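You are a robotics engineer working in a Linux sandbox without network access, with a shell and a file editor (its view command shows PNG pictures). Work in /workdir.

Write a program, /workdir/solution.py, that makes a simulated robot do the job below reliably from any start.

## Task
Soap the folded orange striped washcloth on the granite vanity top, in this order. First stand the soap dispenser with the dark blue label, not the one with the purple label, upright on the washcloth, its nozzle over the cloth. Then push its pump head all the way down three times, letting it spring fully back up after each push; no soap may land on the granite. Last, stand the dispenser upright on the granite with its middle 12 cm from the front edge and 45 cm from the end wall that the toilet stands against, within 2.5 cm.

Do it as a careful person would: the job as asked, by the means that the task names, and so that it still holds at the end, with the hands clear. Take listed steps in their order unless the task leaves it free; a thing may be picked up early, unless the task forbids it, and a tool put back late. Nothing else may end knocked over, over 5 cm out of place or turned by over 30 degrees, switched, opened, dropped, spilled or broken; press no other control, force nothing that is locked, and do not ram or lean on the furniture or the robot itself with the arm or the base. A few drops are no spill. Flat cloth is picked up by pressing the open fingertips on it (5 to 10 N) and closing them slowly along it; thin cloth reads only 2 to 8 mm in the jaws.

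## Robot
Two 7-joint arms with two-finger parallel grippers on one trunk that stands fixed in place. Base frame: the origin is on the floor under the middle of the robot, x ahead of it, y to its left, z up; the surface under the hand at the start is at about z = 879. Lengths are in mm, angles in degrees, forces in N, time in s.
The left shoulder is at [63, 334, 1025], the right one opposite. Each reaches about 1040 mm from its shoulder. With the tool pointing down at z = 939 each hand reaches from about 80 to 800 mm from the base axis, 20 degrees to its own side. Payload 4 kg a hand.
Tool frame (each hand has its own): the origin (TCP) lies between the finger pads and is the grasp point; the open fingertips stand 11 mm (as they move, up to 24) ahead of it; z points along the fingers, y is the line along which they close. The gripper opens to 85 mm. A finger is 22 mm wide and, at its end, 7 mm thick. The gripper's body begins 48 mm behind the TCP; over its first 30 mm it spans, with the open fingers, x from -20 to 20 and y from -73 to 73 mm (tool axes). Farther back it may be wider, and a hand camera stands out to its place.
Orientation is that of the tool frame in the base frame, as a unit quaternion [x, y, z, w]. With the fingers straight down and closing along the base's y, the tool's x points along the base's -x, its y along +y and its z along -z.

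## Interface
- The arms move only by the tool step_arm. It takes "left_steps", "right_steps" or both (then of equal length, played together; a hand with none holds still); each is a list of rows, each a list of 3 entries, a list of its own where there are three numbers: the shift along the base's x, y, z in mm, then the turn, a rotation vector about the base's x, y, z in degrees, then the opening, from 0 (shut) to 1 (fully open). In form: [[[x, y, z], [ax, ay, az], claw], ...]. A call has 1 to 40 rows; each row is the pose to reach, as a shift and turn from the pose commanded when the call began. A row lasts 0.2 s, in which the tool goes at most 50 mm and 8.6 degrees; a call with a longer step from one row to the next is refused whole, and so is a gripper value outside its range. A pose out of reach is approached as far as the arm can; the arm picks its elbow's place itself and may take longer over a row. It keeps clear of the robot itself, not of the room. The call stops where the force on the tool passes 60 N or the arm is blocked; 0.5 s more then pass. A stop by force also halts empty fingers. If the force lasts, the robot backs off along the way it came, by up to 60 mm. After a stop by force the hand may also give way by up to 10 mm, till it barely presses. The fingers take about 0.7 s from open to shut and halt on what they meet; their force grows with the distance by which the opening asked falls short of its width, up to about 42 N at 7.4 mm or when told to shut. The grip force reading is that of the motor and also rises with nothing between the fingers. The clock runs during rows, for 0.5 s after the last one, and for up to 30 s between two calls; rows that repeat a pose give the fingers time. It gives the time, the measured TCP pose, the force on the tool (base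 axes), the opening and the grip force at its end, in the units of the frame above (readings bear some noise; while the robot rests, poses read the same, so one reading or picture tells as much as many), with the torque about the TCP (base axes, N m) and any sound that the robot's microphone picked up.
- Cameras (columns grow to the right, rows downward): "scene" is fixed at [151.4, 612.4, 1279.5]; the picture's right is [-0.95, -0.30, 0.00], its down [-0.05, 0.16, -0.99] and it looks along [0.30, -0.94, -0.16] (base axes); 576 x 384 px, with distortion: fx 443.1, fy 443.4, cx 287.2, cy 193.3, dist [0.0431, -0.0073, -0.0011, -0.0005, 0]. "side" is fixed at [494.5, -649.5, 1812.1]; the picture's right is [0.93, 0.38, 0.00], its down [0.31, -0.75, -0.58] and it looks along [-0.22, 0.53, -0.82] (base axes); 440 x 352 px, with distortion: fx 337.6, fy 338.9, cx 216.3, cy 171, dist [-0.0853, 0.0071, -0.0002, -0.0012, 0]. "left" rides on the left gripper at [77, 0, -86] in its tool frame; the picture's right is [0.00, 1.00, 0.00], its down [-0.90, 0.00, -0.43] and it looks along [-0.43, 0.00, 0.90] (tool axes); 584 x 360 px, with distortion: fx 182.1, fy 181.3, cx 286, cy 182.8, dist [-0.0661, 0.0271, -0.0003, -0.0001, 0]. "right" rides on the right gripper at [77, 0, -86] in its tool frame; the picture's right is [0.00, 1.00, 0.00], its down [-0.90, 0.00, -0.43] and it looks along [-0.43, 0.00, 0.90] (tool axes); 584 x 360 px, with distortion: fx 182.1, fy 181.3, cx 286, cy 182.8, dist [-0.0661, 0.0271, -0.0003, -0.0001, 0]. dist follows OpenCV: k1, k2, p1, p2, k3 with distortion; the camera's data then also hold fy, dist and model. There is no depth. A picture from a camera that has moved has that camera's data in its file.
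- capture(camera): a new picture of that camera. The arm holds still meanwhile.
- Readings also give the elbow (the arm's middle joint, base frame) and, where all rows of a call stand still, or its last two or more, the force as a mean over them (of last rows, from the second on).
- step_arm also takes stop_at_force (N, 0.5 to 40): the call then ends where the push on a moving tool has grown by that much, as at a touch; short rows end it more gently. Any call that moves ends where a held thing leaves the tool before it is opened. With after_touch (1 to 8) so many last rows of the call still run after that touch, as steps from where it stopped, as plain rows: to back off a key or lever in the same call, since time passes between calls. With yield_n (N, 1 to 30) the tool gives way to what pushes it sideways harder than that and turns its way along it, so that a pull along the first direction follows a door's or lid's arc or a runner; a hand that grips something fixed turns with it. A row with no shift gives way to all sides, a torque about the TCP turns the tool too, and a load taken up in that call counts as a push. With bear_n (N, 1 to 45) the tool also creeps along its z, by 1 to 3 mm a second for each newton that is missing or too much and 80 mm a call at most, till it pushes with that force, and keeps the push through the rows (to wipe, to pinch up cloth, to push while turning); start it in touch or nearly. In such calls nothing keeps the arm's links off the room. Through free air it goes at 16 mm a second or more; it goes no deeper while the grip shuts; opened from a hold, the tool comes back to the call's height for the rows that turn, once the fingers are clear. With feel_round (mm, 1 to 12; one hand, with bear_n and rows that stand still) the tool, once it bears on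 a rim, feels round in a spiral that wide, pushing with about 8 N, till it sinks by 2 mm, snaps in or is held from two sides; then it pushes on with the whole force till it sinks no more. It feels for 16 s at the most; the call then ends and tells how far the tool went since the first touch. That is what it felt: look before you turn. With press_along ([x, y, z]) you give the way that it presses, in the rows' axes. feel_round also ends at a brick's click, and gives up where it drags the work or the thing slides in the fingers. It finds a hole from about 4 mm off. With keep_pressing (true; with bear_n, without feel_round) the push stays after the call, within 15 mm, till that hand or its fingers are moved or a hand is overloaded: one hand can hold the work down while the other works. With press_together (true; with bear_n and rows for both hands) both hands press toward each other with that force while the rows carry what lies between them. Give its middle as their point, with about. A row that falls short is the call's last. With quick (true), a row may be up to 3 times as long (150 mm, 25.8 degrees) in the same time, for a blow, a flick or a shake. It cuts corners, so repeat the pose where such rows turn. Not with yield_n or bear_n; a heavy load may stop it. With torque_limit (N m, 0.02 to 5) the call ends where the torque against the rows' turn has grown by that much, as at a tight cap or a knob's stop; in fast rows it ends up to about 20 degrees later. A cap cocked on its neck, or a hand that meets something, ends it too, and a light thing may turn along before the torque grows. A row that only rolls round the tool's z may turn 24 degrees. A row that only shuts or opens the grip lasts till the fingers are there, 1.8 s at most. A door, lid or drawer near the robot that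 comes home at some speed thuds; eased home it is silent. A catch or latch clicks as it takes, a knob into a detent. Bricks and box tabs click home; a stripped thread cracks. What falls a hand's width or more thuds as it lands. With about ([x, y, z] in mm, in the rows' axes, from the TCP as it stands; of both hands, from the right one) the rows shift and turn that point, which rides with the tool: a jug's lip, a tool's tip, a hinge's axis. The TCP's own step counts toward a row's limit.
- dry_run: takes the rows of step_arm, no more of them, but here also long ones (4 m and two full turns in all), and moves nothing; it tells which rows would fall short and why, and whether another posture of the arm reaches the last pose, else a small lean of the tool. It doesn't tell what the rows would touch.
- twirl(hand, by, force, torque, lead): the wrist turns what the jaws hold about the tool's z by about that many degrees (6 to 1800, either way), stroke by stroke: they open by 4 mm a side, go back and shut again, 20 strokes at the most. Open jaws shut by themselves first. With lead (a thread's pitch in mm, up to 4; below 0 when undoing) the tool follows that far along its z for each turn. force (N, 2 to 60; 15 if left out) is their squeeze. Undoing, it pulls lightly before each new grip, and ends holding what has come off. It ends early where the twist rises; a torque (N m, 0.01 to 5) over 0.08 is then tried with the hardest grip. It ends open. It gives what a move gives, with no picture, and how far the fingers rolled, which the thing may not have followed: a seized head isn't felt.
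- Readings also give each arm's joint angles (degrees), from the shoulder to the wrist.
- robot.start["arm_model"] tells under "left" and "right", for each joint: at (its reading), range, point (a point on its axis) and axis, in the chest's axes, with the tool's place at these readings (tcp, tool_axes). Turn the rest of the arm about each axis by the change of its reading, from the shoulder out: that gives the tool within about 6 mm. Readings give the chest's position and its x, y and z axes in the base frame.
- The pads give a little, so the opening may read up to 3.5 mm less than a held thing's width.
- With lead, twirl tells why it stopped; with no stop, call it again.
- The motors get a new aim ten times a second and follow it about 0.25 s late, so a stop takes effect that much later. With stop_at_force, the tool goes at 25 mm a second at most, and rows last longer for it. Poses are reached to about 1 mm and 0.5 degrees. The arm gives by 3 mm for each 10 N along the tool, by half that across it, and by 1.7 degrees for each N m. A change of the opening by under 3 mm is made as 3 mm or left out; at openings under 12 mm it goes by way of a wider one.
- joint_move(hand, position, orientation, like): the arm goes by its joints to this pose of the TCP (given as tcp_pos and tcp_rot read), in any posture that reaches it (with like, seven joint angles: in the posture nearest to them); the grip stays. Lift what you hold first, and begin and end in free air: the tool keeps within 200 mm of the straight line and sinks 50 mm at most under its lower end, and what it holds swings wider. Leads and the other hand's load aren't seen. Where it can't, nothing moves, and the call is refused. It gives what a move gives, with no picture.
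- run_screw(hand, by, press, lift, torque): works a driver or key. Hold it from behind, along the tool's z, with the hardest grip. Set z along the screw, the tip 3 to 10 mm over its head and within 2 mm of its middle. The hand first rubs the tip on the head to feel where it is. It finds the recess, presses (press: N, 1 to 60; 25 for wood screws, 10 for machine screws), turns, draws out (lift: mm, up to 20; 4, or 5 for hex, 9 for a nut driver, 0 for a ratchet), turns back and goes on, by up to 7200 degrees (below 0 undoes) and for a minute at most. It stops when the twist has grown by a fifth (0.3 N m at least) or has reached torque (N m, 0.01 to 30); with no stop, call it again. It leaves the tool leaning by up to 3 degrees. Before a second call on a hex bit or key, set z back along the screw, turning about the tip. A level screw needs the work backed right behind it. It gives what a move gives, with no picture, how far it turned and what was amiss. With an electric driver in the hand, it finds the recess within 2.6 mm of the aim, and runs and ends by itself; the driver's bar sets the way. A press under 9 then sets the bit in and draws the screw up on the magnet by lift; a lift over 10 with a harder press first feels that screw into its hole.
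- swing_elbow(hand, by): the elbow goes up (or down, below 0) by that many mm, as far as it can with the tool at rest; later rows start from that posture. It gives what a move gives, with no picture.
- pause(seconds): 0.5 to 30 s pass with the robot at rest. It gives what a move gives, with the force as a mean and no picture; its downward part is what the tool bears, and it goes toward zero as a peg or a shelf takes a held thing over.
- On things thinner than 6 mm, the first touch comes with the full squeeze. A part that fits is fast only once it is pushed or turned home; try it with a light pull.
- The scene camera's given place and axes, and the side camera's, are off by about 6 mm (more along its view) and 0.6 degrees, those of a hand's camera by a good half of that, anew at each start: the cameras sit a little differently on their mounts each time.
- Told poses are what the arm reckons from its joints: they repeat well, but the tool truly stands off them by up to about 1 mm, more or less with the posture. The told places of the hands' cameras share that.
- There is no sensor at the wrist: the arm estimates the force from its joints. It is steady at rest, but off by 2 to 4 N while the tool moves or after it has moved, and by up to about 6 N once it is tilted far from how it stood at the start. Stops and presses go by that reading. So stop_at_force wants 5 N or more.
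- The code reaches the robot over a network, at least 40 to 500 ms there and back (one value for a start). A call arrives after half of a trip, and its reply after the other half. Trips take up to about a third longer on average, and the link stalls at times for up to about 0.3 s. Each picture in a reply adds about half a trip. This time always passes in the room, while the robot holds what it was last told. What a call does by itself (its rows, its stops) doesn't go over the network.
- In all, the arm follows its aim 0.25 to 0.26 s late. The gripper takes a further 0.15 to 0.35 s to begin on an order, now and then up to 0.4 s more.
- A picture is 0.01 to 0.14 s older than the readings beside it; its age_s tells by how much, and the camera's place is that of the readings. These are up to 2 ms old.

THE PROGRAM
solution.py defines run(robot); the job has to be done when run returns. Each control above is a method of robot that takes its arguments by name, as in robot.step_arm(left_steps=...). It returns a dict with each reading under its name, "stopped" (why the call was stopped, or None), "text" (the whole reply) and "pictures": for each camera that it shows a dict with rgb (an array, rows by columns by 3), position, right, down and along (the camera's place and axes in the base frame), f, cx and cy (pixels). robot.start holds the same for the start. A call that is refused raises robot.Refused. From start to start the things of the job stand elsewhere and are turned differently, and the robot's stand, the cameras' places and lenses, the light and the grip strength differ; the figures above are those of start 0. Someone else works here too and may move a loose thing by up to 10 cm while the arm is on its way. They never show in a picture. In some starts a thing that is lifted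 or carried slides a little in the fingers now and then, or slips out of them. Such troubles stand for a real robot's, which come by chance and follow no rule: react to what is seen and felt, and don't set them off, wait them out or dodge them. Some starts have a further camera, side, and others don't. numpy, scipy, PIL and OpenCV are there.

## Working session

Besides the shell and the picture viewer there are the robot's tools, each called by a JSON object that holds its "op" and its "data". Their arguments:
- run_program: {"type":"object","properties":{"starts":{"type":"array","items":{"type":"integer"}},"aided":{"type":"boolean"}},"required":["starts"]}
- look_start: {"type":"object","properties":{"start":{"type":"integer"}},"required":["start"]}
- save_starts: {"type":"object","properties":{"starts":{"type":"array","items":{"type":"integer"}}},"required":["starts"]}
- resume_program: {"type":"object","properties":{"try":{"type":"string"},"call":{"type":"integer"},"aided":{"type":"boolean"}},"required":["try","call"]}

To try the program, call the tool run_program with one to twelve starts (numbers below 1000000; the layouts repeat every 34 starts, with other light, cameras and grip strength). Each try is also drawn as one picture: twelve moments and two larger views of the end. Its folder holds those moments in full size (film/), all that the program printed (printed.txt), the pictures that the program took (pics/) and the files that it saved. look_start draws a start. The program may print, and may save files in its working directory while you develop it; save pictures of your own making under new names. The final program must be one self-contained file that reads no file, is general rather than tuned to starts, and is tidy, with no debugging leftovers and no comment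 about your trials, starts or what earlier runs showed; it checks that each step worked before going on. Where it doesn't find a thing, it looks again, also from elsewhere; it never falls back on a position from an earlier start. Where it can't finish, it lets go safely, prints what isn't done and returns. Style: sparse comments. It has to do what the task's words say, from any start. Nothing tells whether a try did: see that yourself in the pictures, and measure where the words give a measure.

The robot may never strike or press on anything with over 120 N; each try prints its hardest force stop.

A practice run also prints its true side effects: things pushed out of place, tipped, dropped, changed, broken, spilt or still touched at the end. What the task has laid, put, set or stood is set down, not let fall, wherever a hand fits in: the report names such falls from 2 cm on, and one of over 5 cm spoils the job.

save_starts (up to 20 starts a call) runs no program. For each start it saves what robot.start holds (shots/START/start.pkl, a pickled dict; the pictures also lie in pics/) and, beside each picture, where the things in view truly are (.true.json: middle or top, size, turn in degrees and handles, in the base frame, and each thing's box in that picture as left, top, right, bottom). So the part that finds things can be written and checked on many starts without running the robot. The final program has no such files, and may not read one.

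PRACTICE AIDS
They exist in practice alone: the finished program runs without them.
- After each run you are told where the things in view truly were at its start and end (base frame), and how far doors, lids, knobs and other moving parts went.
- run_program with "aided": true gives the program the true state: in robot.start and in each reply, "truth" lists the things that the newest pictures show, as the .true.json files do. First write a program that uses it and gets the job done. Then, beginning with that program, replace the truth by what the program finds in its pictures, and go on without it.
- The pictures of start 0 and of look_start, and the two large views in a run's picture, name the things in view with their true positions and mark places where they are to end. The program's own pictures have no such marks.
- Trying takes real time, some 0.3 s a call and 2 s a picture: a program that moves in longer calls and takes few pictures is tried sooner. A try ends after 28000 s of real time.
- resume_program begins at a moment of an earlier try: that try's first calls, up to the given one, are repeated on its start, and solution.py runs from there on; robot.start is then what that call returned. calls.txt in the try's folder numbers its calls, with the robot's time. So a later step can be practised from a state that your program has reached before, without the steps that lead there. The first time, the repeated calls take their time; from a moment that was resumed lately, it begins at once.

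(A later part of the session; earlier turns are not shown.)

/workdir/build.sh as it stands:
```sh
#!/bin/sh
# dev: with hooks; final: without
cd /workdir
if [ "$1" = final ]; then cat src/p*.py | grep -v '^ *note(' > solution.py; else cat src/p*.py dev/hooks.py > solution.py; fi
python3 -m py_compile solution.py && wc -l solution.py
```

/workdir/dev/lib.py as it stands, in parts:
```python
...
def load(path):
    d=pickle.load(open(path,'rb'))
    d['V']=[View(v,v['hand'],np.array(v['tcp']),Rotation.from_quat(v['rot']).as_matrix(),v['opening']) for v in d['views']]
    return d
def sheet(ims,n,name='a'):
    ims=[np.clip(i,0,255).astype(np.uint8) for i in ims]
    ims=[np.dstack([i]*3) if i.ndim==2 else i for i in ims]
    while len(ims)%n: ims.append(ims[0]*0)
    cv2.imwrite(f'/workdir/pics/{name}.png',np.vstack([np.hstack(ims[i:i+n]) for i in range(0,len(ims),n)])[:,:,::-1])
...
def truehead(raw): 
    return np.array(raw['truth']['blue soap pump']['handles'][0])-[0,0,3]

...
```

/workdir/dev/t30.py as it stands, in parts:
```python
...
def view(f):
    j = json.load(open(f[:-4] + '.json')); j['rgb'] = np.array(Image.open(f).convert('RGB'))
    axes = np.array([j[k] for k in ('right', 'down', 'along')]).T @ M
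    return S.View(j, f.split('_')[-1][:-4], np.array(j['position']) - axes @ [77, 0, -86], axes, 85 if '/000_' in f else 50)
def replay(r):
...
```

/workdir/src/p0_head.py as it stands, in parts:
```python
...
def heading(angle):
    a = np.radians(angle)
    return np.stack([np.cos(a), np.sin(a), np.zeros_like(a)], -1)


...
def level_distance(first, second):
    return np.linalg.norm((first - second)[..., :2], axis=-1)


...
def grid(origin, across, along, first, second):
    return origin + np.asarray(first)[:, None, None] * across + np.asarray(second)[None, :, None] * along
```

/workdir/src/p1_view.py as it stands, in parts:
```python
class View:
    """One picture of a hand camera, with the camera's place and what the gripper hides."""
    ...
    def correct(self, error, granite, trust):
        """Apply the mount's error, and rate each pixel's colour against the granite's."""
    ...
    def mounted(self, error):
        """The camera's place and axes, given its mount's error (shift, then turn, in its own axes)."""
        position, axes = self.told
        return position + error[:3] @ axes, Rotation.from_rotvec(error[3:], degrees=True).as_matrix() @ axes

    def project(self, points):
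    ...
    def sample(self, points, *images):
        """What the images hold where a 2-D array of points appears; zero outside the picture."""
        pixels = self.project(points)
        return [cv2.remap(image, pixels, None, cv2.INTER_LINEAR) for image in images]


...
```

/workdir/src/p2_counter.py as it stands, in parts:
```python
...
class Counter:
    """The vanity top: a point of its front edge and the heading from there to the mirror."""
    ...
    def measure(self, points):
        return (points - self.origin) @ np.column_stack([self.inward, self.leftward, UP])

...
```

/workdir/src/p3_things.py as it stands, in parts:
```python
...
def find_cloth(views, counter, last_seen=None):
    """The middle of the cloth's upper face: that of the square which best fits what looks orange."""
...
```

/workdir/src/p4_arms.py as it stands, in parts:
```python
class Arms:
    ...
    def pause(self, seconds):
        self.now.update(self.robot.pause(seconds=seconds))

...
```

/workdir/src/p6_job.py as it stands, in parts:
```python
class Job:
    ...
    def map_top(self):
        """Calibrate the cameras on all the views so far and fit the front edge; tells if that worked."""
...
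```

{"op": "resume_program", "data": {"try": "045_start2078", "call": 163}}

```text
start 2078: the program ran to its end; ended at 208 s after 1 calls; force stops 0; side effects: soap blue is still touched; soap blue pump is still touched; picture: runs/047_start2078/film.png
truly, at the start (base frame, mm): blue soap bottle middle [682.0, 176.0, 961.0], turned -145.0 degrees; orange washcloth middle [335.0, -73.0, 890.0], its own corners [[425.0, 29.0, 882.0], [409.0, 32.0, 887.0], [409.0, 35.0, 893.0], [426.0, 13.0, 897.0]], 27% lying open; blue soap pump middle [678.0, 181.0, 1072.0], slid to -0.0 (shut 0.0, open 13.0); vanity top top [390.0, -330.0, 879.0], turned 180.0 degrees; wipes tub lid middle [457.0, 727.0, 1094.0], turned to -0.0 degrees (shut 0.0, open 120.0); bathroom spray trigger middle [544.0, 618.0, 1087.0], turned to -0.0 degrees (shut 0.0, open 22.0); wipes tub middle [458.0, 727.0, 984.0], turned -80.0 degrees; bathroom spray middle [563.0, 650.0, 1009.0], turned -30.0 degrees; glass spray trigger middle [662.0, 664.0, 1115.0], turned to -0.0 degrees (shut 0.0, open 22.0); tall plastic cup middle [615.0, -26.0, 963.0], turned -125.0 degrees
truly, at the end (base frame, mm): blue soap bottle middle [314.0, -249.0, 1004.0], turned 179.0 degrees; orange washcloth middle [335.0, -73.0, 890.0], its own corners [[425.0, 29.0, 882.0], [409.0, 32.0, 887.0], [409.0, 35.0, 893.0], [426.0, 12.0, 897.0]], 27% lying open; blue soap pump middle [314.0, -241.0, 1115.0], slid to 0.1 (shut 0.0, open 13.0); vanity top top [390.0, -330.0, 879.0], turned 180.0 degrees; paper towel roll middle [534.0, -514.0, 1023.0], turned 180.0 degrees; paper towel stand middle [534.0, -514.0, 1040.0], turned -145.0 degrees; tall plastic cup middle [615.0, -26.0, 963.0],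 turned -125.0 degrees; lilac soap pump middle [684.0, 79.0, 1044.0], slid to -0.0 (shut 0.0, open 13.0)
truly, parts that move: blue soap pump slides from 0 (shut) to 13 (open) mm: -0 at the start, -0 to 0.1 on the way, 0.1 at the end; wipes tub lid turns from 0 (shut) to 120 (open) degrees: -0 at the start, -0 to -0 on the way, -0 at the end; bathroom spray trigger turns from 0 (shut) to 22 (open) degrees: -0 at the start, -0 to -0 on the way, -0 at the end; glass spray trigger turns from 0 (shut) to 22 (open) degrees: -0 at the start, -0 to -0 on the way, -0 at the end; lilac soap pump slides from 0 (shut) to 13 (open) mm: -0 at the start, -0 to -0 on the way, -0 at the end; cold faucet handle turns from 0 (shut) to 75 (open) degrees: 0.1 at the start, 0.1 to 0.1 on the way, 0.1 at the end; bathroom outlet test button slides from 0 (shut) to 3 (open) mm: -0 at the start, -0 to -0 on the way, -0 at the end; bathroom outlet reset button slides from 0 (shut) to 3 (open) mm: -0 at the start, -0 to -0 on the way, -0 at the end
```

{"op": "resume_program", "data": {"try": "045_start2078", "call": 167}}

```text
start 2078: the program ran to its end; ended at 219 s after 1 calls; force stops 0; side effects: none; picture: runs/048_start2078/film.png
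truly, at the start (base frame, mm): blue soap bottle middle [682.0, 176.0, 961.0], turned -145.0 degrees; orange washcloth middle [335.0, -73.0, 890.0], its own corners [[425.0, 29.0, 882.0], [409.0, 32.0, 887.0], [409.0, 35.0, 893.0], [426.0, 13.0, 897.0]], 27% lying open; blue soap pump middle [678.0, 181.0, 1072.0], slid to -0.0 (shut 0.0, open 13.0); vanity top top [390.0, -330.0, 879.0], turned 180.0 degrees; wipes tub lid middle [457.0, 727.0, 1094.0], turned to -0.0 degrees (shut 0.0, open 120.0); bathroom spray trigger middle [544.0, 618.0, 1087.0], turned to -0.0 degrees (shut 0.0, open 22.0); wipes tub middle [458.0, 727.0, 984.0], turned -80.0 degrees; bathroom spray middle [563.0, 650.0, 1009.0], turned -30.0 degrees; glass spray trigger middle [662.0, 664.0, 1115.0], turned to -0.0 degrees (shut 0.0, open 22.0); tall plastic cup middle [615.0, -26.0, 963.0], turned -125.0 degrees
truly, at the end (base frame, mm): blue soap bottle middle [314.0, -248.0, 961.0], turned 179.0 degrees; orange washcloth middle [335.0, -73.0, 890.0], its own corners [[425.0, 29.0, 882.0], [409.0, 32.0, 887.0], [409.0, 35.0, 893.0], [426.0, 12.0, 897.0]], 27% lying open; blue soap pump middle [314.0, -240.0, 1072.0], slid to -0.0 (shut 0.0, open 13.0); vanity top top [390.0, -330.0, 879.0], turned 180.0 degrees; paper towel roll middle [534.0, -514.0, 1023.0], turned 180.0 degrees; paper towel stand middle [534.0, -514.0, 1040.0], turned -145.0 degrees; tall plastic cup middle [615.0, -26.0, 963.0], turned -125.0 degrees; lilac soap pump middle [684.0, 79.0, 1044.0], slid to -0.0 (shut 0.0, open 13.0)
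truly, parts that move: blue soap pump slides from 0 (shut) to 13 (open) mm: -0 at the start, -0 to 0.1 on the way, -0 at the end; wipes tub lid turns from 0 (shut) to 120 (open) degrees: -0 at the start, -0 to -0 on the way, -0 at the end; bathroom spray trigger turns from 0 (shut) to 22 (open) degrees: -0 at the start, -0 to -0 on the way, -0 at the end; glass spray trigger turns from 0 (shut) to 22 (open) degrees: -0 at the start, -0 to -0 on the way, -0 at the end; lilac soap pump slides from 0 (shut) to 13 (open) mm: -0 at the start, -0 to -0 on the way, -0 at the end
```

```bash
cd /workdir && cat > solution.py <<'E'
import numpy as np
def run(robot):
    def show(tag, r):
        print(tag, r['time_s'], r['right_tcp_pos'], r['right_force'], r['right_opening'], [t['now'] for t in r.get('truth') or [] if t['name'] == 'blue soap pump'], (r['stopped'] or '')[:30])
    def rows(zs, o): return [[[0, 0, float(z)], [0, 0, 0], o] for z in zs]
    show('down', robot.step_arm(right_steps=rows(-np.arange(3, 60, 3), 0), stop_at_force=7))
    show('open', robot.step_arm(right_steps=rows([0], 0.6)))
    show('up', robot.step_arm(right_steps=rows([10, 20, 30, 42], 0.6)))
    show('shut', robot.step_arm(right_steps=rows([0], 0)))
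    show('feel', robot.step_arm(right_steps=rows(-np.arange(1.5, 60, 1.5), 0), stop_at_force=7))
    show('open', robot.step_arm(right_steps=rows([0], 0.6)))
    show('up', robot.step_arm(right_steps=rows([20, 40, 60, 80], 0.6)))
E
```

```text
(no output)
```

{"op": "resume_program", "data": {"try": "045_start2078", "call": 163, "aided": true}}

```text
start 2078: the program ran to its end; ended at 220 s after 7 calls; force stops 0; side effects: none; picture: runs/049_start2078/film.png
truly, at the start (base frame, mm): blue soap bottle middle [682.0, 176.0, 961.0], turned -145.0 degrees; orange washcloth middle [335.0, -73.0, 890.0], its own corners [[425.0, 29.0, 882.0], [409.0, 32.0, 887.0], [409.0, 35.0, 893.0], [426.0, 13.0, 897.0]], 27% lying open; blue soap pump middle [678.0, 181.0, 1072.0], slid to -0.0 (shut 0.0, open 13.0); vanity top top [390.0, -330.0, 879.0], turned 180.0 degrees; wipes tub lid middle [457.0, 727.0, 1094.0], turned to -0.0 degrees (shut 0.0, open 120.0); bathroom spray trigger middle [544.0, 618.0, 1087.0], turned to -0.0 degrees (shut 0.0, open 22.0); wipes tub middle [458.0, 727.0, 984.0], turned -80.0 degrees; bathroom spray middle [563.0, 650.0, 1009.0], turned -30.0 degrees; glass spray trigger middle [662.0, 664.0, 1115.0], turned to -0.0 degrees (shut 0.0, open 22.0); tall plastic cup middle [615.0, -26.0, 963.0], turned -125.0 degrees
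truly, at the end (base frame, mm): blue soap bottle middle [313.0, -248.0, 961.0], turned 178.0 degrees; orange washcloth middle [335.0, -73.0, 890.0], its own corners [[425.0, 29.0, 882.0], [409.0, 32.0, 887.0], [409.0, 35.0, 893.0], [426.0, 12.0, 897.0]], 27% lying open; blue soap pump middle [314.0, -240.0, 1072.0], slid to -0.0 (shut 0.0, open 13.0); vanity top top [390.0, -330.0, 879.0], turned 180.0 degrees; paper towel roll middle [534.0, -514.0, 1023.0], turned 180.0 degrees; tall plastic cup middle [615.0, -26.0, 963.0], turned -125.0 degrees; lilac soap pump middle [684.0, 79.0, 1044.0], slid to -0.0 (shut 0.0, open 13.0); paper towel stand middle [534.0, -514.0, 1040.0], turned -145.0 degrees
truly, parts that move: blue soap pump slides from 0 (shut) to 13 (open) mm: -0 at the start, -0 to 0.1 on the way, -0 at the end; wipes tub lid turns from 0 (shut) to 120 (open) degrees: -0 at the start, -0 to -0 on the way, -0 at the end; bathroom spray trigger turns from 0 (shut) to 22 (open) degrees: -0 at the start, -0 to -0 on the way, -0 at the end; glass spray trigger turns from 0 (shut) to 22 (open) degrees: -0 at the start, -0 to -0 on the way, -0 at the end; lilac soap pump slides from 0 (shut) to 13 (open) mm: -0 at the start, -0 to -0 on the way, -0 at the end
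down 210.6 [314.6, -247.7, 1060.6] [-1.1, -1.1, -1.6] 26.9 [0.1] stopped in row 16 (right hand)
open 211.9 [314.5, -247.4, 1060.5] [-0.3, -0.2, -2.3] 51.2 [-0.0] 
up 213.4 [314.6, -248.0, 1103.0] [-0.4, -0.2, -1.9] 51.2 [-0.0] 
shut 214.9 [314.1, -247.3, 1102.4] [-1.1, -1.4, -1.3] 23.2 [-0.0] 
feel 216.6 [314.4, -247.5, 1102.7] [-1.4, 0.6, 1.0] 23.2 [-0.0] stopped in row 5 (right hand):
open 218.0 [314.4, -247.6, 1100.6] [-0.3, -0.2, -1.0] 51.5 [-0.0] 
up 219.5 [314.6, -248.1, 1181.7] [0.0, -1.4, -1.8] 51.5 [-0.0]
```

```bash
cd /workdir && cat > solution.py <<'E'
def run(robot):
    robot.pause(seconds=0.5)
E
```

```text
(no output)
```

{"op": "resume_program", "data": {"try": "045_start2078", "call": 220}}

```text
start 2078: the program ran to its end; ended at 284 s after 1 calls; force stops 0; side effects: soap blue tipped; picture: runs/050_start2078/film.png
truly, at the start (base frame, mm): blue soap bottle middle [682.0, 176.0, 961.0], turned -145.0 degrees; orange washcloth middle [335.0, -73.0, 890.0], its own corners [[425.0, 29.0, 882.0], [409.0, 32.0, 887.0], [409.0, 35.0, 893.0], [426.0, 13.0, 897.0]], 27% lying open; blue soap pump middle [678.0, 181.0, 1072.0], slid to -0.0 (shut 0.0, open 13.0); vanity top top [390.0, -330.0, 879.0], turned 180.0 degrees; wipes tub lid middle [457.0, 727.0, 1094.0], turned to -0.0 degrees (shut 0.0, open 120.0); bathroom spray trigger middle [544.0, 618.0, 1087.0], turned to -0.0 degrees (shut 0.0, open 22.0); wipes tub middle [458.0, 727.0, 984.0], turned -80.0 degrees; bathroom spray middle [563.0, 650.0, 1009.0], turned -30.0 degrees; glass spray trigger middle [662.0, 664.0, 1115.0], turned to -0.0 degrees (shut 0.0, open 22.0); tall plastic cup middle [615.0, -26.0, 963.0], turned -125.0 degrees
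truly, at the end (base frame, mm): blue soap bottle middle [337.0, -153.0, 920.0], turned 175.0 degrees; orange washcloth middle [335.0, -72.0, 890.0], its own corners [[425.0, 29.0, 882.0], [409.0, 32.0, 887.0], [409.0, 35.0, 893.0], [426.0, 12.0, 897.0]], 27% lying open; blue soap pump middle [348.0, -43.0, 935.0], slid to -0.0 (shut 0.0, open 13.0); vanity top top [390.0, -330.0, 879.0], turned 180.0 degrees; paper towel roll middle [534.0, -514.0, 1023.0], turned 180.0 degrees; paper towel stand middle [534.0, -514.0, 1040.0], turned -145.0 degrees; tall plastic cup middle [615.0, -26.0, 963.0], turned -125.0 degrees
truly, parts that move: blue soap pump slides from 0 (shut) to 13 (open) mm: -0 at the start, -0 to 0.1 on the way, -0 at the end; wipes tub lid turns from 0 (shut) to 120 (open) degrees: -0 at the start, -0 to -0 on the way, -0 at the end; bathroom spray trigger turns from 0 (shut) to 22 (open) degrees: -0 at the start, -0 to -0 on the way, -0 at the end; glass spray trigger turns from 0 (shut) to 22 (open) degrees: -0 at the start, -0 to -0 on the way, -0 at the end; lilac soap pump slides from 0 (shut) to 13 (open) mm: -0 at the start, -0 to -0 on the way, -0 at the end; bathroom outlet reset button slides from 0 (shut) to 3 (open) mm: -0 at the start, -0 to -0 on the way, -0 at the end; bathroom outlet test button slides from 0 (shut) to 3 (open) mm: -0 at the start, -0 to -0 on the way, -0 at the end
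```

```bash
cd /workdir && ./build.sh final && cat dev/t30.py | head -30 && cat > /tmp/sp.py <<'E'
import sys, glob, json, numpy as np, cv2
sys.path.insert(0,'/workdir')
from solution import *
from PIL import Image
_M = np.array([[0, 1, 0], [-0.9026, 0, -0.4305], [-0.4305, 0, 0.9026]])
def view(f):
    j = json.load(open(f[:-4] + '.json')); j['rgb'] = np.array(Image.open(f).convert('RGB'))
    axes = np.array([j[k] for k in ('right', 'down', 'along')]).T @ _M
    return View(j, f.split('_')[-1][:-4], np.array(j['position']) - axes @ [77, 0, -86], axes, 50)
err={'left': [-0.45, 7.09, -4.5, -0.21, -0.02, 0.15],'right': [-2.44, 0.1, -5.29, 0.22, -0.16, -0.19]}
fs=sorted(glob.glob('runs/045_start2078/pics/*_left.png'))
print(len(fs), fs[-16:])
pl=grid(np.array([0,0,879.]),heading(180),heading(-90),np.arange(-400,-230,0.75),np.arange(140,330,0.75))
T=[]
for f in fs[-15:]:
    v=view(f); v.position,v.axes=v.mounted(np.array(err[v.hand]))
    im=v.sample(pl,v.rgb)[0].copy(); cv2.putText(im,f.split('/')[-1][:3],(2,14),0,0.5,(255,0,0),1); T.append(im)
Image.fromarray(np.vstack([np.hstack(T[i:i+5]) for i in (0,5,10)])).save('/tmp/sp.png')
E
python3 /tmp/sp.py
```

```text
1060 solution.py
"""Replay the survey of unaided runs from their pictures; cache what the planner gets."""
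import sys, glob, json, pickle, os
sys.path.insert(0, '/workdir')
import numpy as np
from PIL import Image
from multiprocessing import Pool
import solution as S
M = np.array([[0, 1, 0], [-0.9026, 0, -0.4305], [-0.4305, 0, 0.9026]])
def view(f):
    j = json.load(open(f[:-4] + '.json')); j['rgb'] = np.array(Image.open(f).convert('RGB'))
    axes = np.array([j[k] for k in ('right', 'down', 'along')]).T @ M
    return S.View(j, f.split('_')[-1][:-4], np.array(j['position']) - axes @ [77, 0, -86], axes, 85 if '/000_' in f else 50)
def replay(r):
    fs = sorted(glob.glob(r + '/pics/*_left.png') + glob.glob(r + '/pics/*_right.png'))
    n = np.array([json.load(open(f[:-4] + '.json'))['position'] for f in fs])
    k = next(i for i in range(2, len(n)) if 'left' in fs[i] and abs(n[i:i + 2] - n[i + 2:i + 4]).max() < 1)
    job = S.Job.__new__(S.Job); job.views = [view(f) for f in fs[:k + 2]]; job.top, job.cameras = S.TOP_GUESS, None
    job.map_top(); job.map_top()
    cloth = S.find_cloth(job.views, job.counter)
    wall = S.find_end_wall(job.views, job.counter, job.counter.measure(cloth)[1])
    d = S.find_dispenser(job.views[-2:], job.counter, cloth, None)
    out = dict(counter=job.counter, cloth=cloth, goal=job.counter.point(120, wall + 450), dispenser=d,
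               dark=S.find_dark_things(job.views, job.counter, d), neighbour=S.find_neighbour(job.views, job.counter, d))
    pickle.dump(out, open(r + '/survey.pkl', 'wb'))
    return r, out
if __name__ == '__main__':
    runs = sorted(sum((glob.glob(f'/workdir/runs/{a}*') for a in sys.argv[1:]), []))
    for r, o in Pool(2).imap(replay, runs):
        m = o['counter'].measure(o['dark']); front = m[m[:, 0] < 200]
        print(r[-13:], 'dark', len(m), 'front', len(front), front.size and (front.min(0).round().tolist(), front.max(0).round().tolist()),
16 ['runs/045_start2078/pics/163_left.png', 'runs/045_start2078/pics/171_left.png', 'runs/045_start2078/pics/182_left.png', 'runs/045_start2078/pics/188_left.png', 'runs/045_start2078/pics/198_left.png', 'runs/045_start2078/pics/204_left.png', 'runs/045_start2078/pics/214_left.png', 'runs/045_start2078/pics/221_left.png', 'runs/045_start2078/pics/231_left.png', 'runs/045_start2078/pics/236_left.png', 'runs/045_start2078/pics/243_left.png', 'runs/045_start2078/pics/249_left.png', 'runs/045_start2078/pics/256_left.png', 'runs/045_start2078/pics/264_left.png', 'runs/045_start2078/pics/272_left.png', 'runs/045_start2078/pics/288_left.png']
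```

View /tmp/sp.png

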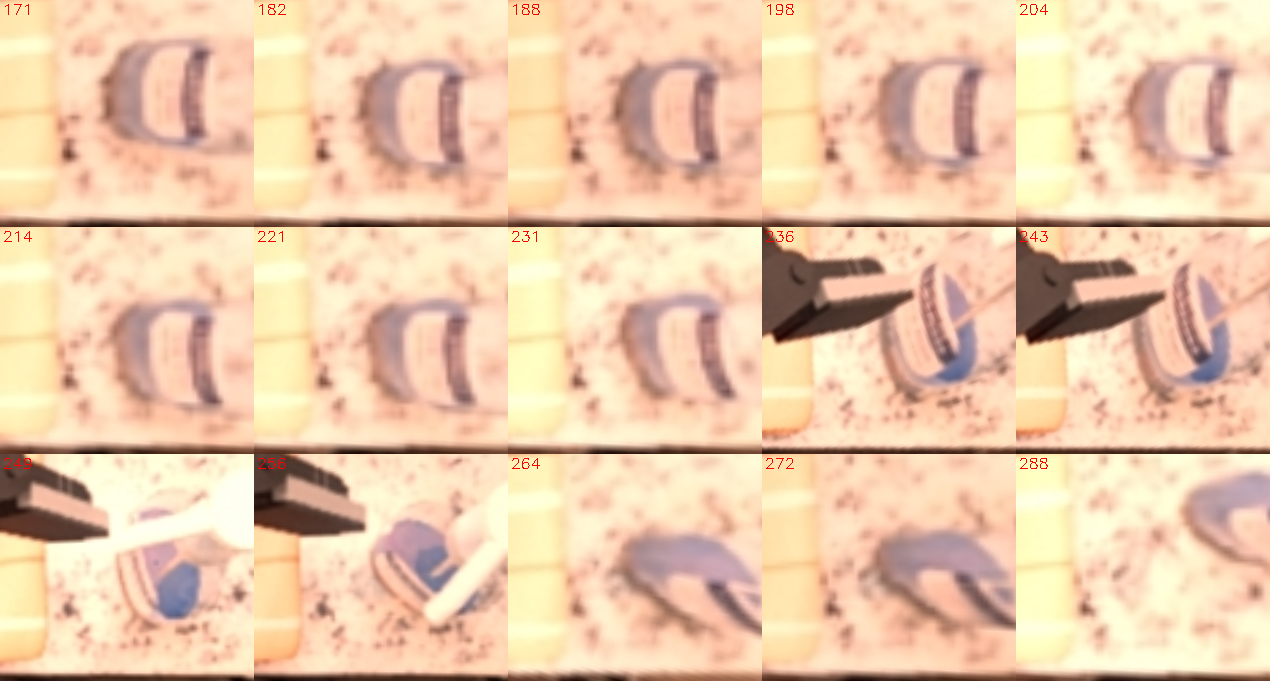

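```bash
cd /workdir && cat > /tmp/sp2.py <<'E'
exec(open('/tmp/sp.py').read().split("fs=sorted")[0])
T=[]
for n in ('231_left','232_right','236_left','237_right','256_left','257_right'):
    v=view(f'runs/045_start2078/pics/{n}.png'); v.position,v.axes=v.mounted(np.array(err[v.hand]))
    c=v.project(np.array([[300,-250,1060.]]))[0]; k=5
    im=cv2.resize(cv2.getRectSubPix(v.rgb,(80,80),tuple(map(float,c))),None,fx=k,fy=k,interpolation=cv2.INTER_CUBIC)
    for p,col in (((276,-243,1076),(255,0,0)),((312,-253,1077),(0,200,0))):
        ring=v.project(np.array(p)+14*heading(np.arange(0,360,20.)))
        for q in ((ring-c+40)*k).astype(int): cv2.circle(im,tuple(map(int,q)),1,col,-1)
    cv2.putText(im,n,(2,14),0,0.5,(255,0,0),1); T.append(im)
Image.fromarray(np.vstack([np.hstack(T[0::2]),np.hstack(T[1::2])])).save('/tmp/sp.png')
E
python3 /tmp/sp2.py
```

```text
(no output)
```

View /tmp/sp.png

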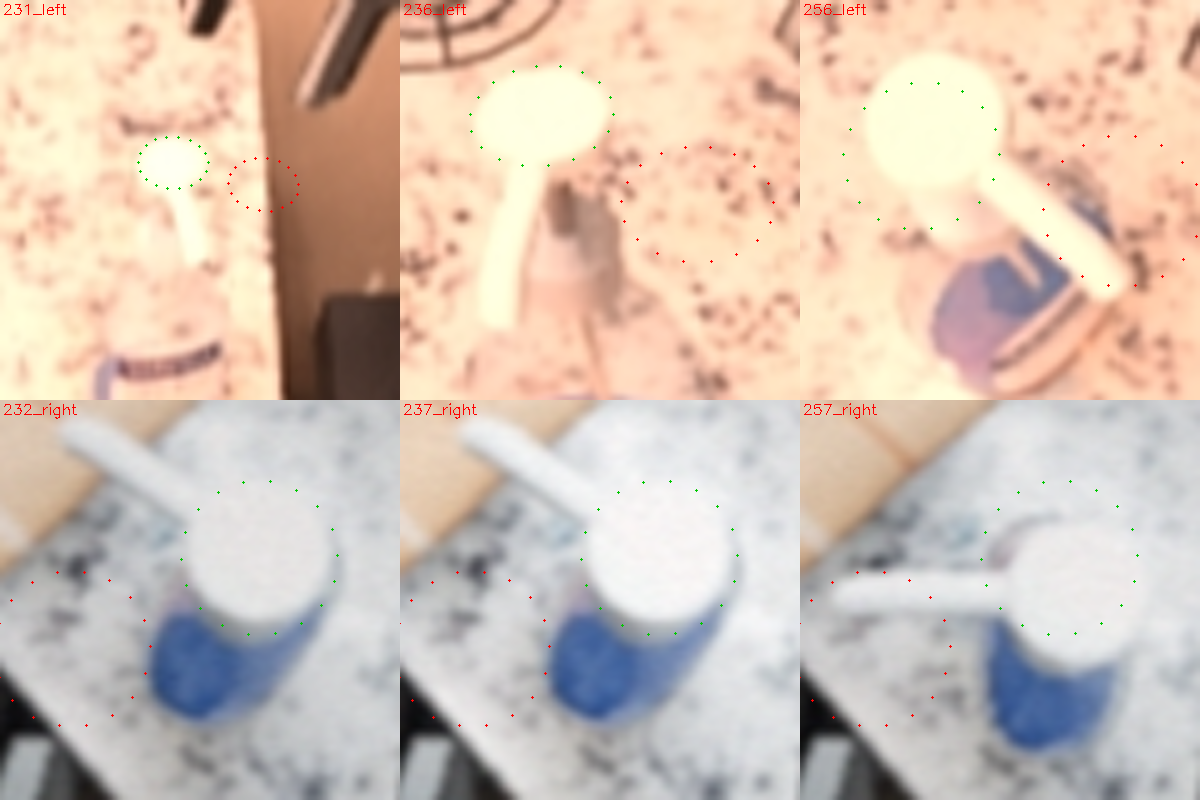

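```bash
cd /workdir && cat dev/t31.py; cat dev/t26.py; ls -d runs/*/views.pkl | wc -l; ls -d runs/*/views.pkl | tail -40 | tr '\n' ' '; nproc; free -g | head -2
```

```text
import sys, glob, json, pickle, os
sys.path.insert(0, '/workdir'); sys.path.insert(0, '/workdir/dev')
import numpy as np
import solution as S
from t30 import view
r = '/workdir/runs/038_start2078'
fs = sorted(glob.glob(r + '/pics/*_left.png') + glob.glob(r + '/pics/*_right.png'))
job = S.Job.__new__(S.Job); job.views = [view(f) for f in fs[:8]]; job.top, job.cameras = S.TOP_GUESS, None
job.map_top(); job.map_top()
print({h: (c[1].round(), c[2].round(2)) for h, c in job.cameras.items()})
cloth = S.find_cloth(job.views, job.counter)
vs = [view(f) for f in fs[-8:]]
for v in vs: v.correct(*job.cameras[v.hand])
for n in (2, 4, 6, 8):
    soap = S.find_soap(vs[:n], job.counter)
    print(n, 'soap', soap.round().tolist(), [(h.round(1).tolist(), round(float(s), 2)) for h, s in (S.fit_head(vs[:n], job.counter, f + S.UP * S.HEAD_HEIGHT, 40, 6) for f in soap)])
true = np.array([332., -293, 1077])
for v in vs:
    t = v.trust; v.trust = 1
    h, s = S.fit_head([v], job.counter, true, 6, 0); print(v.hand, h.round(), round(float(s), 2)); v.trust = t
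from PIL import Image
x, y = vs[1].project(true).astype(int)
Image.fromarray(vs[1].rgb[y-40:y+60, x-60:x+60]).resize((720, 600), Image.BICUBIC).save('/workdir/pics/a.png')
print(vs[1].pale[y-2:y+3, x-16:x+17:2].mean(0).round(2))
exec(open('/workdir/dev/lib.py').read())
# replay of cloth finding and tracking; argument: runs
rows=[]
for r in sorted(sum((glob.glob(f'runs/{p}/views.pkl') for p in sys.argv[1:]),[])):
    r=r[:-10]; d=loadrun(r); V,raw,C=d['V'],d['views'],d['C']
    if 'orange washcloth' not in raw[0]['truth'] or raw[0]['t']: continue
    true=np.array(raw[0]['truth']['orange washcloth']['centre'])
    pairs=[i for i in range(len(V)-1) if raw[i]['hand']=='left' and raw[i+1]['hand']=='right' and raw[i]['t']==raw[i+1]['t']]
    n=[i for i in pairs if i+2 in pairs and raw[i]['t']==raw[i+2]['t']][0]+4
    err=lambda c: 999 if c is None else int(level_distance(c,true))
    first=find_cloth(V[:4],C); s1=NOTES[-1][1]; cloth=find_cloth(V[:n],C)
    later=[i for i in pairs if i>=n-2 and (raw[i]['truth']['orange washcloth']['centre'][2]>880) and max(raw[i]['opening'],raw[i+1]['opening'])>5 and min(raw[i]['opening'],raw[i+1]['opening'])>5][:6]
    false=[]; 
    for i in later:
        c=find_cloth(V[i:i+2],C,cloth)
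        if c is not None and c is not cloth: false.append((i,err(c)))
    res=[]
    for dist in (35,60,100):
        ok=0
        for a in (20,110,200,290):
            c=cloth+dist*heading(a)
            for i in later[1:4]:
                k=find_cloth(V[i:i+2],C,c); c=c if k is None else k
            ok+=err(c)<25
        res.append(ok)
    print(r[5:],f'first {err(first)} {s1:.2f} pooled {err(cloth)} false {false} recovered {res}',flush=True)
62
runs/017_start80/views.pkl runs/017_start81/views.pkl runs/018_start139/views.pkl runs/018_start78/views.pkl runs/018_start80/views.pkl runs/018_start82/views.pkl runs/018_start83/views.pkl runs/018_start84/views.pkl runs/019_start102/views.pkl runs/019_start103/views.pkl runs/019_start104/views.pkl runs/019_start107/views.pkl runs/019_start207/views.pkl runs/019_start86/views.pkl runs/020_start207/views.pkl runs/021_start207/views.pkl runs/022_start103/views.pkl runs/023_start207/views.pkl runs/024_start207/views.pkl runs/025_start207/views.pkl runs/026_start207/views.pkl runs/027_start207/views.pkl runs/028_start140/views.pkl runs/028_start241/views.pkl runs/028_start37/views.pkl runs/028_start85/views.pkl runs/028_start87/views.pkl runs/028_start88/views.pkl runs/031_start241/views.pkl runs/031_start275/views.pkl runs/031_start309/views.pkl runs/031_start343/views.pkl runs/031_start37/views.pkl runs/031_start377/views.pkl runs/032_start140/views.pkl runs/032_start174/views.pkl runs/032_start37/views.pkl runs/039_start2040/views.pkl runs/039_start2043/views.pkl runs/039_start2044/views.pkl 2
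               total        used        free      shared  buff/cache   available
Mem:               3           0           3           0           0           3
```

```bash
cd /workdir && cat dev/lib.py; python3 - <<'E'
import pickle,glob
for f in sorted(glob.glob('/workdir/runs/*/views.pkl')):
    d=pickle.load(open(f,'rb'))
    print(f[14:-10], len(d['views']), 'cameras' in d, 'blue soap pump' in d['truth'], end=' | ')
E
```

```text
import glob,pickle,time,sys
for f in sorted(glob.glob('/workdir/src/p*.py')): exec(compile(open(f).read(),f,'exec'))
NOTES=[]
def note(*a): NOTES.append(a)
def load(path):
    d=pickle.load(open(path,'rb'))
    d['V']=[View(v,v['hand'],np.array(v['tcp']),Rotation.from_quat(v['rot']).as_matrix(),v['opening']) for v in d['views']]
    return d
def sheet(ims,n,name='a'):
    ims=[np.clip(i,0,255).astype(np.uint8) for i in ims]
    ims=[np.dstack([i]*3) if i.ndim==2 else i for i in ims]
    while len(ims)%n: ims.append(ims[0]*0)
    cv2.imwrite(f'/workdir/pics/{name}.png',np.vstack([np.hstack(ims[i:i+n]) for i in range(0,len(ims),n)])[:,:,::-1])
np.set_printoptions(precision=2,suppress=True,linewidth=170)
def loadrun(path):
    d=load(path+'/views.pkl')
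    for v in d['V']: v.correct(*d['cameras'][v.hand])
    if d['counter']: d['C']=Counter(*d['counter'])
    return d
def truehead(raw): 
    return np.array(raw['truth']['blue soap pump']['handles'][0])-[0,0,3]

def plot(curves,name='a',w=1100,h=130):
    ims=[]
    for x,y,*lab in curves:
        im=np.full((h,w,3),255,np.uint8); lo,hi=min(y.min(),0),y.max()
        pts=np.column_stack([(x-x.min())/np.ptp(x)*(w-1),(h-5)-(y-lo)/(hi-lo+1e-9)*(h-10)]).astype(np.int32)
        cv2.polylines(im,[pts],False,(0,0,200),1); cv2.putText(im,f'{lab} max {hi:.2f} at {x[y.argmax()]:.0f}',(300,15),0,0.5,(0,0,0)); im[-1]=0
        ims.append(im)
    sheet(ims,1,name)
010_start36 10 False True | 010_start37 10 False True | 010_start41 10 False True | 010_start42 10 False True | 012_start43 46 True True | 012_start71 9 True True | 013_start43 34 True True | 013_start71 23 True True | 015_start68 32 True True | 015_start69 32 True True | 015_start70 33 True True | 015_start71 37 True True | 015_start72 33 True True | 015_start73 32 True True | 015_start74 37 True True | 015_start75 36 True True | 017_start105 31 True True | 017_start72 31 True True | 017_start76 30 True True | 017_start77 37 True True | 017_start78 51 True True | 017_start79 30 True True | 017_start80 42 True True | 017_start81 36 True True | 018_start139 55 True True | 018_start78 65 True True | 018_start80 72 True True | 018_start82 70 True True | 018_start83 72 True True | 018_start84 70 True True | 019_start102 43 True True | 019_start103 45 True True | 019_start104 47 True True | 019_start107 47 True True | 019_start207 60 True True | 019_start86 50 True True | 020_start207 15 True True | 021_start207 25 True True | 022_start103 125 True True | 023_start207 15 True True | 024_start207 23 True True | 025_start207 26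 True True | 026_start207 19 True True | 027_start207 35 True True | 028_start140 50 True True | 028_start241 28 True True | 028_start37 38 True True | 028_start85 48 True True | 028_start87 47 True True | 028_start88 46 True True | 031_start241 43 True True | 031_start275 43 True True | 031_start309 42 True True | 031_start343 48 True True | 031_start37 37 True True | 031_start377 43 True True | 032_start140 64 True True | 032_start174 57 True True | 032_start37 54 True True | 039_start2040 68 True True | 039_start2043 245 True True | 039_start2044 73 True True | 
```

```bash
cd /workdir && cat > dev/t40.py <<'E'
"""Collect pairs of views of the standing dispenser with its true head."""
exec(open('/workdir/dev/lib.py').read())
import json, re
from PIL import Image
M = np.array([[0, 1, 0], [-0.9026, 0, -0.4305], [-0.4305, 0, 0.9026]])
def rawview(f):
    j = json.load(open(f[:-4] + '.json')); j['rgb'] = np.array(Image.open(f).convert('RGB'))
    axes = np.array([j[k] for k in ('right', 'down', 'along')]).T @ M
    return dict(j, hand=f.split('_')[-1][:-4], tcp=np.array(j['position']) - axes @ [77, 0, -86], rot=Rotation.from_matrix(axes).as_quat(), opening=85 if '/000_' in f else 50)
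def mk(v): return View(v, v['hand'], np.array(v['tcp']), Rotation.from_quat(v['rot']).as_matrix(), v['opening'])
def slim(v): return {k: x for k, x in v.items() if k != 'truth'}
if __name__ == '__main__':
  cases = []
  for f in sorted(glob.glob('runs/*/views.pkl')):
    d = pickle.load(open(f, 'rb')); raw = d['views']
    if not d.get('cameras') or not d.get('counter') or raw[0]['t'] or len(d['cameras']['left']) != 3: continue
    pairs = [i for i in range(len(raw) - 1) if raw[i]['hand'] == 'left' and raw[i + 1]['hand'] == 'right' and raw[i]['t'] == raw[i + 1]['t']]
    k = [i for i in pairs if i + 2 in pairs and raw[i]['t'] == raw[i + 2]['t']]
    if not k: continue
    n = 0
    for i in pairs:
        T = raw[i + 1]['truth']
        if i <= k[0] or min(raw[i]['opening'], raw[i + 1]['opening']) < 40 or 'blue soap pump' not in T or T['blue soap bottle'].get('tilt', 0) > 6 or n >= 6: continue
        n += 1
        cases.append(dict(name=f'{f[5:-10]}:{i}', raw=[slim(raw[i]), slim(raw[i + 1])], cameras=d['cameras'], counter=d['counter'], cloth=d['cloth'], head=truehead(raw[i + 1]), nozzle=T['blue soap bottle']['yaw'] - 90))
  def survey(r):
    fs = sorted(glob.glob(r + '/pics/*_left.png') + glob.glob(r + '/pics/*_right.png'))
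    n = np.array([json.load(open(f[:-4] + '.json'))['position'] for f in fs])
    k = next(i for i in range(2, len(n)) if 'left' in fs[i] and abs(n[i:i + 2] - n[i + 2:i + 4]).max() < 1)
    job = Job.__new__(Job); job.views = [mk(rawview(f)) for f in fs[:k + 2]]; job.top, job.cameras = TOP_GUESS, None
    job.map_top(); job.map_top(); job.cloth = find_cloth(job.views, job.counter)
    return job, fs
  job, fs = survey('runs/038_start2078')
  base = dict(cameras=job.cameras, counter=(job.counter.origin, job.counter.angle), cloth=job.cloth)
  for j in (8, 6, 4, 2): cases.append(dict(base, name=f'038_2078:{j}', raw=[rawview(f) for f in fs[-j:][:2]], head=np.array([332., -293, 1077]), nozzle=None))
  for r in ('045_start2078',):
    L = open(f'runs/{r}/log.txt').read().split('\n'); heads = []
    for i, l in enumerate(L):
        if l.startswith('   ERR head'):
            h = [x for x in L[:i] if x.startswith('   head')][-1].split()[2:]
            nz = float([x for x in L[:i] if x.startswith('   nozzle')][-1].split()[1])
            heads.append((np.array(h, float) - np.array(l.split()[2:5], float), nz - float(l.split()[6])))
    lefts = sorted(glob.glob(f'runs/{r}/pics/*_left.png'))[-16:]
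    heads.insert(12, heads[12]); print(len(lefts), len(heads))
    for f, (h, nz) in zip(lefts, heads):
        g = f[:-12] + f'{int(f[-12:-9]) + 1}_right.png'
        cases.append(dict(base, name=f'045:{f[-12:-9]}', raw=[rawview(f), rawview(g)], head=h, nozzle=nz))
  pickle.dump(cases, open('/tmp/heads.pkl', 'wb')); print(len(cases))
  print([(c['name'], c['head'].round().tolist()) for c in cases[-16:]])
E
python3 dev/t40.py; ls -la /tmp/heads.pkl
```

```text
Traceback (most recent call last):
  File "/workdir/dev/t40.py", line 25, in <module>
    cases.append(dict(name=f'{f[5:-10]}:{i}', raw=[slim(raw[i]), slim(raw[i + 1])], cameras=d['cameras'], counter=d['counter'], cloth=d['cloth'], head=truehead(raw[i + 1]), nozzle=T['blue soap bottle']['yaw'] - 90))
                                                                                                                                      ~^^^^^^^^^
KeyError: 'cloth'
ls: cannot access '/tmp/heads.pkl': No such file or directory
```

```bash
cd /workdir && sed -i "s/cloth=d\['cloth'\], head/cloth=np.array(T['orange washcloth']['centre']) * [1, 1, 0] + [0, 0, 897], head/" dev/t40.py && python3 dev/t40.py; ls -la /tmp/heads.pkl
```

```text
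16 16
270
[('045:163', [331.0, -246.0, 1077.0]), ('045:171', [331.0, -246.0, 1077.0]), ('045:182', [317.0, -247.0, 1077.0]), ('045:188', [317.0, -247.0, 1077.0]), ('045:198', [318.0, -251.0, 1077.0]), ('045:204', [318.0, -251.0, 1077.0]), ('045:214', [308.0, -251.0, 1077.0]), ('045:221', [308.0, -251.0, 1077.0]), ('045:231', [312.0, -253.0, 1077.0]), ('045:236', [312.0, -253.0, 1077.0]), ('045:243', [312.0, -252.0, 1077.0]), ('045:249', [312.0, -252.0, 1077.0]), ('045:256', [310.0, -260.0, 1077.0]), ('045:264', [310.0, -260.0, 1077.0]), ('045:272', [310.0, -260.0, 1077.0]), ('045:288', [350.0, -298.0, 1077.0])]
-rw-r--r-- 1 agent agent 340978938 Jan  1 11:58 /tmp/heads.pkl
```

```bash
cd /workdir && cat > dev/t41.py <<'E'
exec(open('/workdir/dev/t40.py').read().split("if __name__")[0])
from multiprocessing import Pool
cases = pickle.load(open('/tmp/heads.pkl', 'rb'))
def views_of(c):
    V = [mk(v) for v in c['raw']]
    for v in V: v.correct(*c['cameras'][v.hand])
    return V
rim = heading(np.arange(0, 360, 15.0))
def feats(k):
    c = cases[k]; V = views_of(c); C = Counter(*c['counter'])
    s = np.arange(-46, 47, 2.); places = c['head'] + np.reshape(np.meshgrid(s, s, [-4, 0, 4]), (3, -1)).T
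    ok = C.measure(places)[:, 0] < TOP_DEPTH
    places = places[ok]; d = level_distance(places, c['head']); P = places[:, None]
    out = {}
    for v in V:
        b, k_, core = (v.sample(P + rim * r, v.pale)[0] for r in (11.5, 16.5, 7))
        lit = np.clip((b - 0.6) / 0.25, 0, 1)
        def con(w): return (np.minimum(np.tanh((b - k_) / w), lit) * (k_ > 0)).mean(1).clip(0)
        std = core.std(1); gap = abs(b - core).mean(1); fine = abs(core - np.roll(core, 2, 1)).mean(1)
        variants = dict(old=con(0.1) ** 3)
        for w in (0.1, 0.05):
            for t in (0.03, 0.05, 0.08):
                variants[f'std{w}/{t}'] = con(w) ** 3 / (1 + (std / t) ** 2)
            variants[f'gap{w}'] = con(w) ** 3 / (1 + (gap / 0.06) ** 2)
            variants[f'fine{w}'] = con(w) ** 3 / (1 + (fine / 0.03) ** 2)
        for n, x in variants.items(): out[n] = out.get(n, 0) + v.trust ** 2 * x
    return {n: (x[d < 6].max(), x[d > 14].max(), places[d < 6][x[d < 6].argmax()][2] - c['head'][2]) for n, x in out.items()}
if __name__ == '__main__':
    R = Pool(2).map(feats, range(len(cases))); pickle.dump(R, open('/tmp/R.pkl', 'wb'))
    for n in R[0]:
        a = np.array([r[n] for r in R]); ratio = a[:, 0] / (a[:, 1] + 0.02)
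        print(f'{n:14s} true p1,5,50', np.percentile(a[:, 0], [1, 5, 50]), 'false p50,95,100', np.percentile(a[:, 1], [50, 95, 100]), 'ratio', np.sort(ratio)[:6], np.percentile(ratio, 10).round(1))
E
time python3 dev/t41.py
```

```text
old            true p1,5,50 [0.21 0.38 1.35] false p50,95,100 [0.4  0.87 1.01] ratio [0.04 0.05 0.56 0.65 0.66 0.69] 1.3
std0.1/0.03    true p1,5,50 [0.03 0.3  1.13] false p50,95,100 [0.15 0.78 0.91] ratio [0.04 0.08 0.11 0.3  0.39 0.62] 1.7
std0.1/0.05    true p1,5,50 [0.07 0.33 1.24] false p50,95,100 [0.21 0.83 0.93] ratio [0.04 0.07 0.19 0.36 0.5  0.79] 1.5
std0.1/0.08    true p1,5,50 [0.08 0.33 1.3 ] false p50,95,100 [0.24 0.85 0.96] ratio [0.04 0.06 0.28 0.38 0.59 0.91] 1.4
gap0.1         true p1,5,50 [0.11 0.33 0.79] false p50,95,100 [0.17 0.45 0.87] ratio [0.04 0.07 0.5  0.52 0.54 0.59] 1.6
fine0.1        true p1,5,50 [0.08 0.33 1.23] false p50,95,100 [0.17 0.77 0.93] ratio [0.04 0.07 0.22 0.58 0.69 0.97] 1.6
std0.05/0.03   true p1,5,50 [0.04 0.48 1.41] false p50,95,100 [0.24 0.88 0.98] ratio [0.09 0.14 0.14 0.24 0.39 0.39] 1.7
std0.05/0.05   true p1,5,50 [0.07 0.54 1.51] false p50,95,100 [0.33 0.92 0.98] ratio [0.13 0.16 0.21 0.23 0.47 0.47] 1.6
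std0.05/0.08   true p1,5,50 [0.11 0.57 1.57] false p50,95,100 [0.41 0.94 0.99] ratio [0.12 0.2  0.23 0.4  0.52 0.56] 1.6
gap0.05        true p1,5,50 [0.12 0.47 0.89] false p50,95,100 [0.3  0.63 0.93] ratio [0.14 0.22 0.44 0.57 0.59 0.62] 1.5
fine0.05       true p1,5,50 [0.1  0.52 1.48] false p50,95,100 [0.3  0.9  0.98] ratio [0.13 0.16 0.23 0.4  0.54 0.57] 1.7
real	0m19.069s
user	0m23.871s
sys	0m12.446s
```

```bash
cd /workdir && cat > dev/t42.py <<'E'
exec(open('/workdir/dev/t41.py').read().split("if __name__ == '__main__':\n    R")[0])
R = pickle.load(open('/tmp/R.pkl', 'rb')); n = sys.argv[1]
a = np.array([r[n] for r in R]); ratio = a[:, 0] / (a[:, 1] + 0.02); T = []
for k in np.argsort(ratio)[:16]:
    c = cases[k]; print(c['name'], a[k], np.array(R[k]['old']), [round(float(x[2]), 2) for x in c['cameras'].values()])
    for v in views_of(c):
        p = v.project(c['head'][None])[0]; sc = np.linalg.norm(v.position - c['head']) / 182 
        h = int(np.clip(110 / sc, 40, 160))
        im = cv2.resize(cv2.getRectSubPix(v.rgb, (h, h), tuple(map(float, np.clip(p, -50, 700)))), (160, 160), interpolation=cv2.INTER_CUBIC)
        for q in ((v.project(c['head'] + 14 * rim) - p) * 160 / h + 80).astype(int)[::2]: cv2.circle(im, tuple(map(int, q)), 0, (255, 0, 0), -1)
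        cv2.putText(im, c['name'].replace('start', ''), (2, 12), 0, 0.4, (0, 160, 0), 1); T.append(im)
sheet(T, 8)
E
python3 dev/t42.py std0.1/0.05
```

```text
038_2078:6 [ 0.    0.05 -4.  ] [ 0.    0.05 -4.  ] [1.0, 1.0]
038_2078:4 [0.01 0.11 0.  ] [0.01 0.16 0.  ] [1.0, 1.0]
012_start43:12 [ 0.03  0.17 -4.  ] [0.38 0.51 0.  ] [1.0, 1.0]
017_start81:12 [0.08 0.21 0.  ] [ 0.49  0.73 -4.  ] [1.0, 1.0]
017_start77:13 [0.1  0.17 0.  ] [ 0.26  0.44 -4.  ] [1.0, 1.0]
017_start78:13 [0.09 0.1  0.  ] [ 0.45  0.38 -4.  ] [1.0, 1.0]
031_start343:26 [0.9  0.91 4.  ] [0.92 0.93 4.  ] [0.89, 1.0]
013_start71:11 [0.85 0.83 4.  ] [0.88 0.87 4.  ] [1.0, 0.98]
031_start343:11 [0.87 0.82 0.  ] [0.87 0.84 0.  ] [0.89, 1.0]
032_start37:26 [0.47 0.43 4.  ] [0.48 0.44 4.  ] [0.93, 0.68]
015_start71:11 [0.93 0.83 4.  ] [0.96 0.87 4.  ] [1.0, 0.98]
038_2078:8 [ 0.29  0.21 -4.  ] [ 0.29  0.37 -4.  ] [1.0, 1.0]
015_start71:17 [1.06 0.82 4.  ] [1.12 0.86 4.  ] [1.0, 0.98]
045:256 [ 0.32  0.23 -4.  ] [ 0.33  0.35 -4.  ] [1.0, 1.0]
017_start105:17 [1.22 0.92 0.  ] [1.24 0.92 4.  ] [1.0, 1.0]
015_start71:13 [1.22 0.89 0.  ] [1.25 0.92 0.  ] [1.0, 0.98]
```

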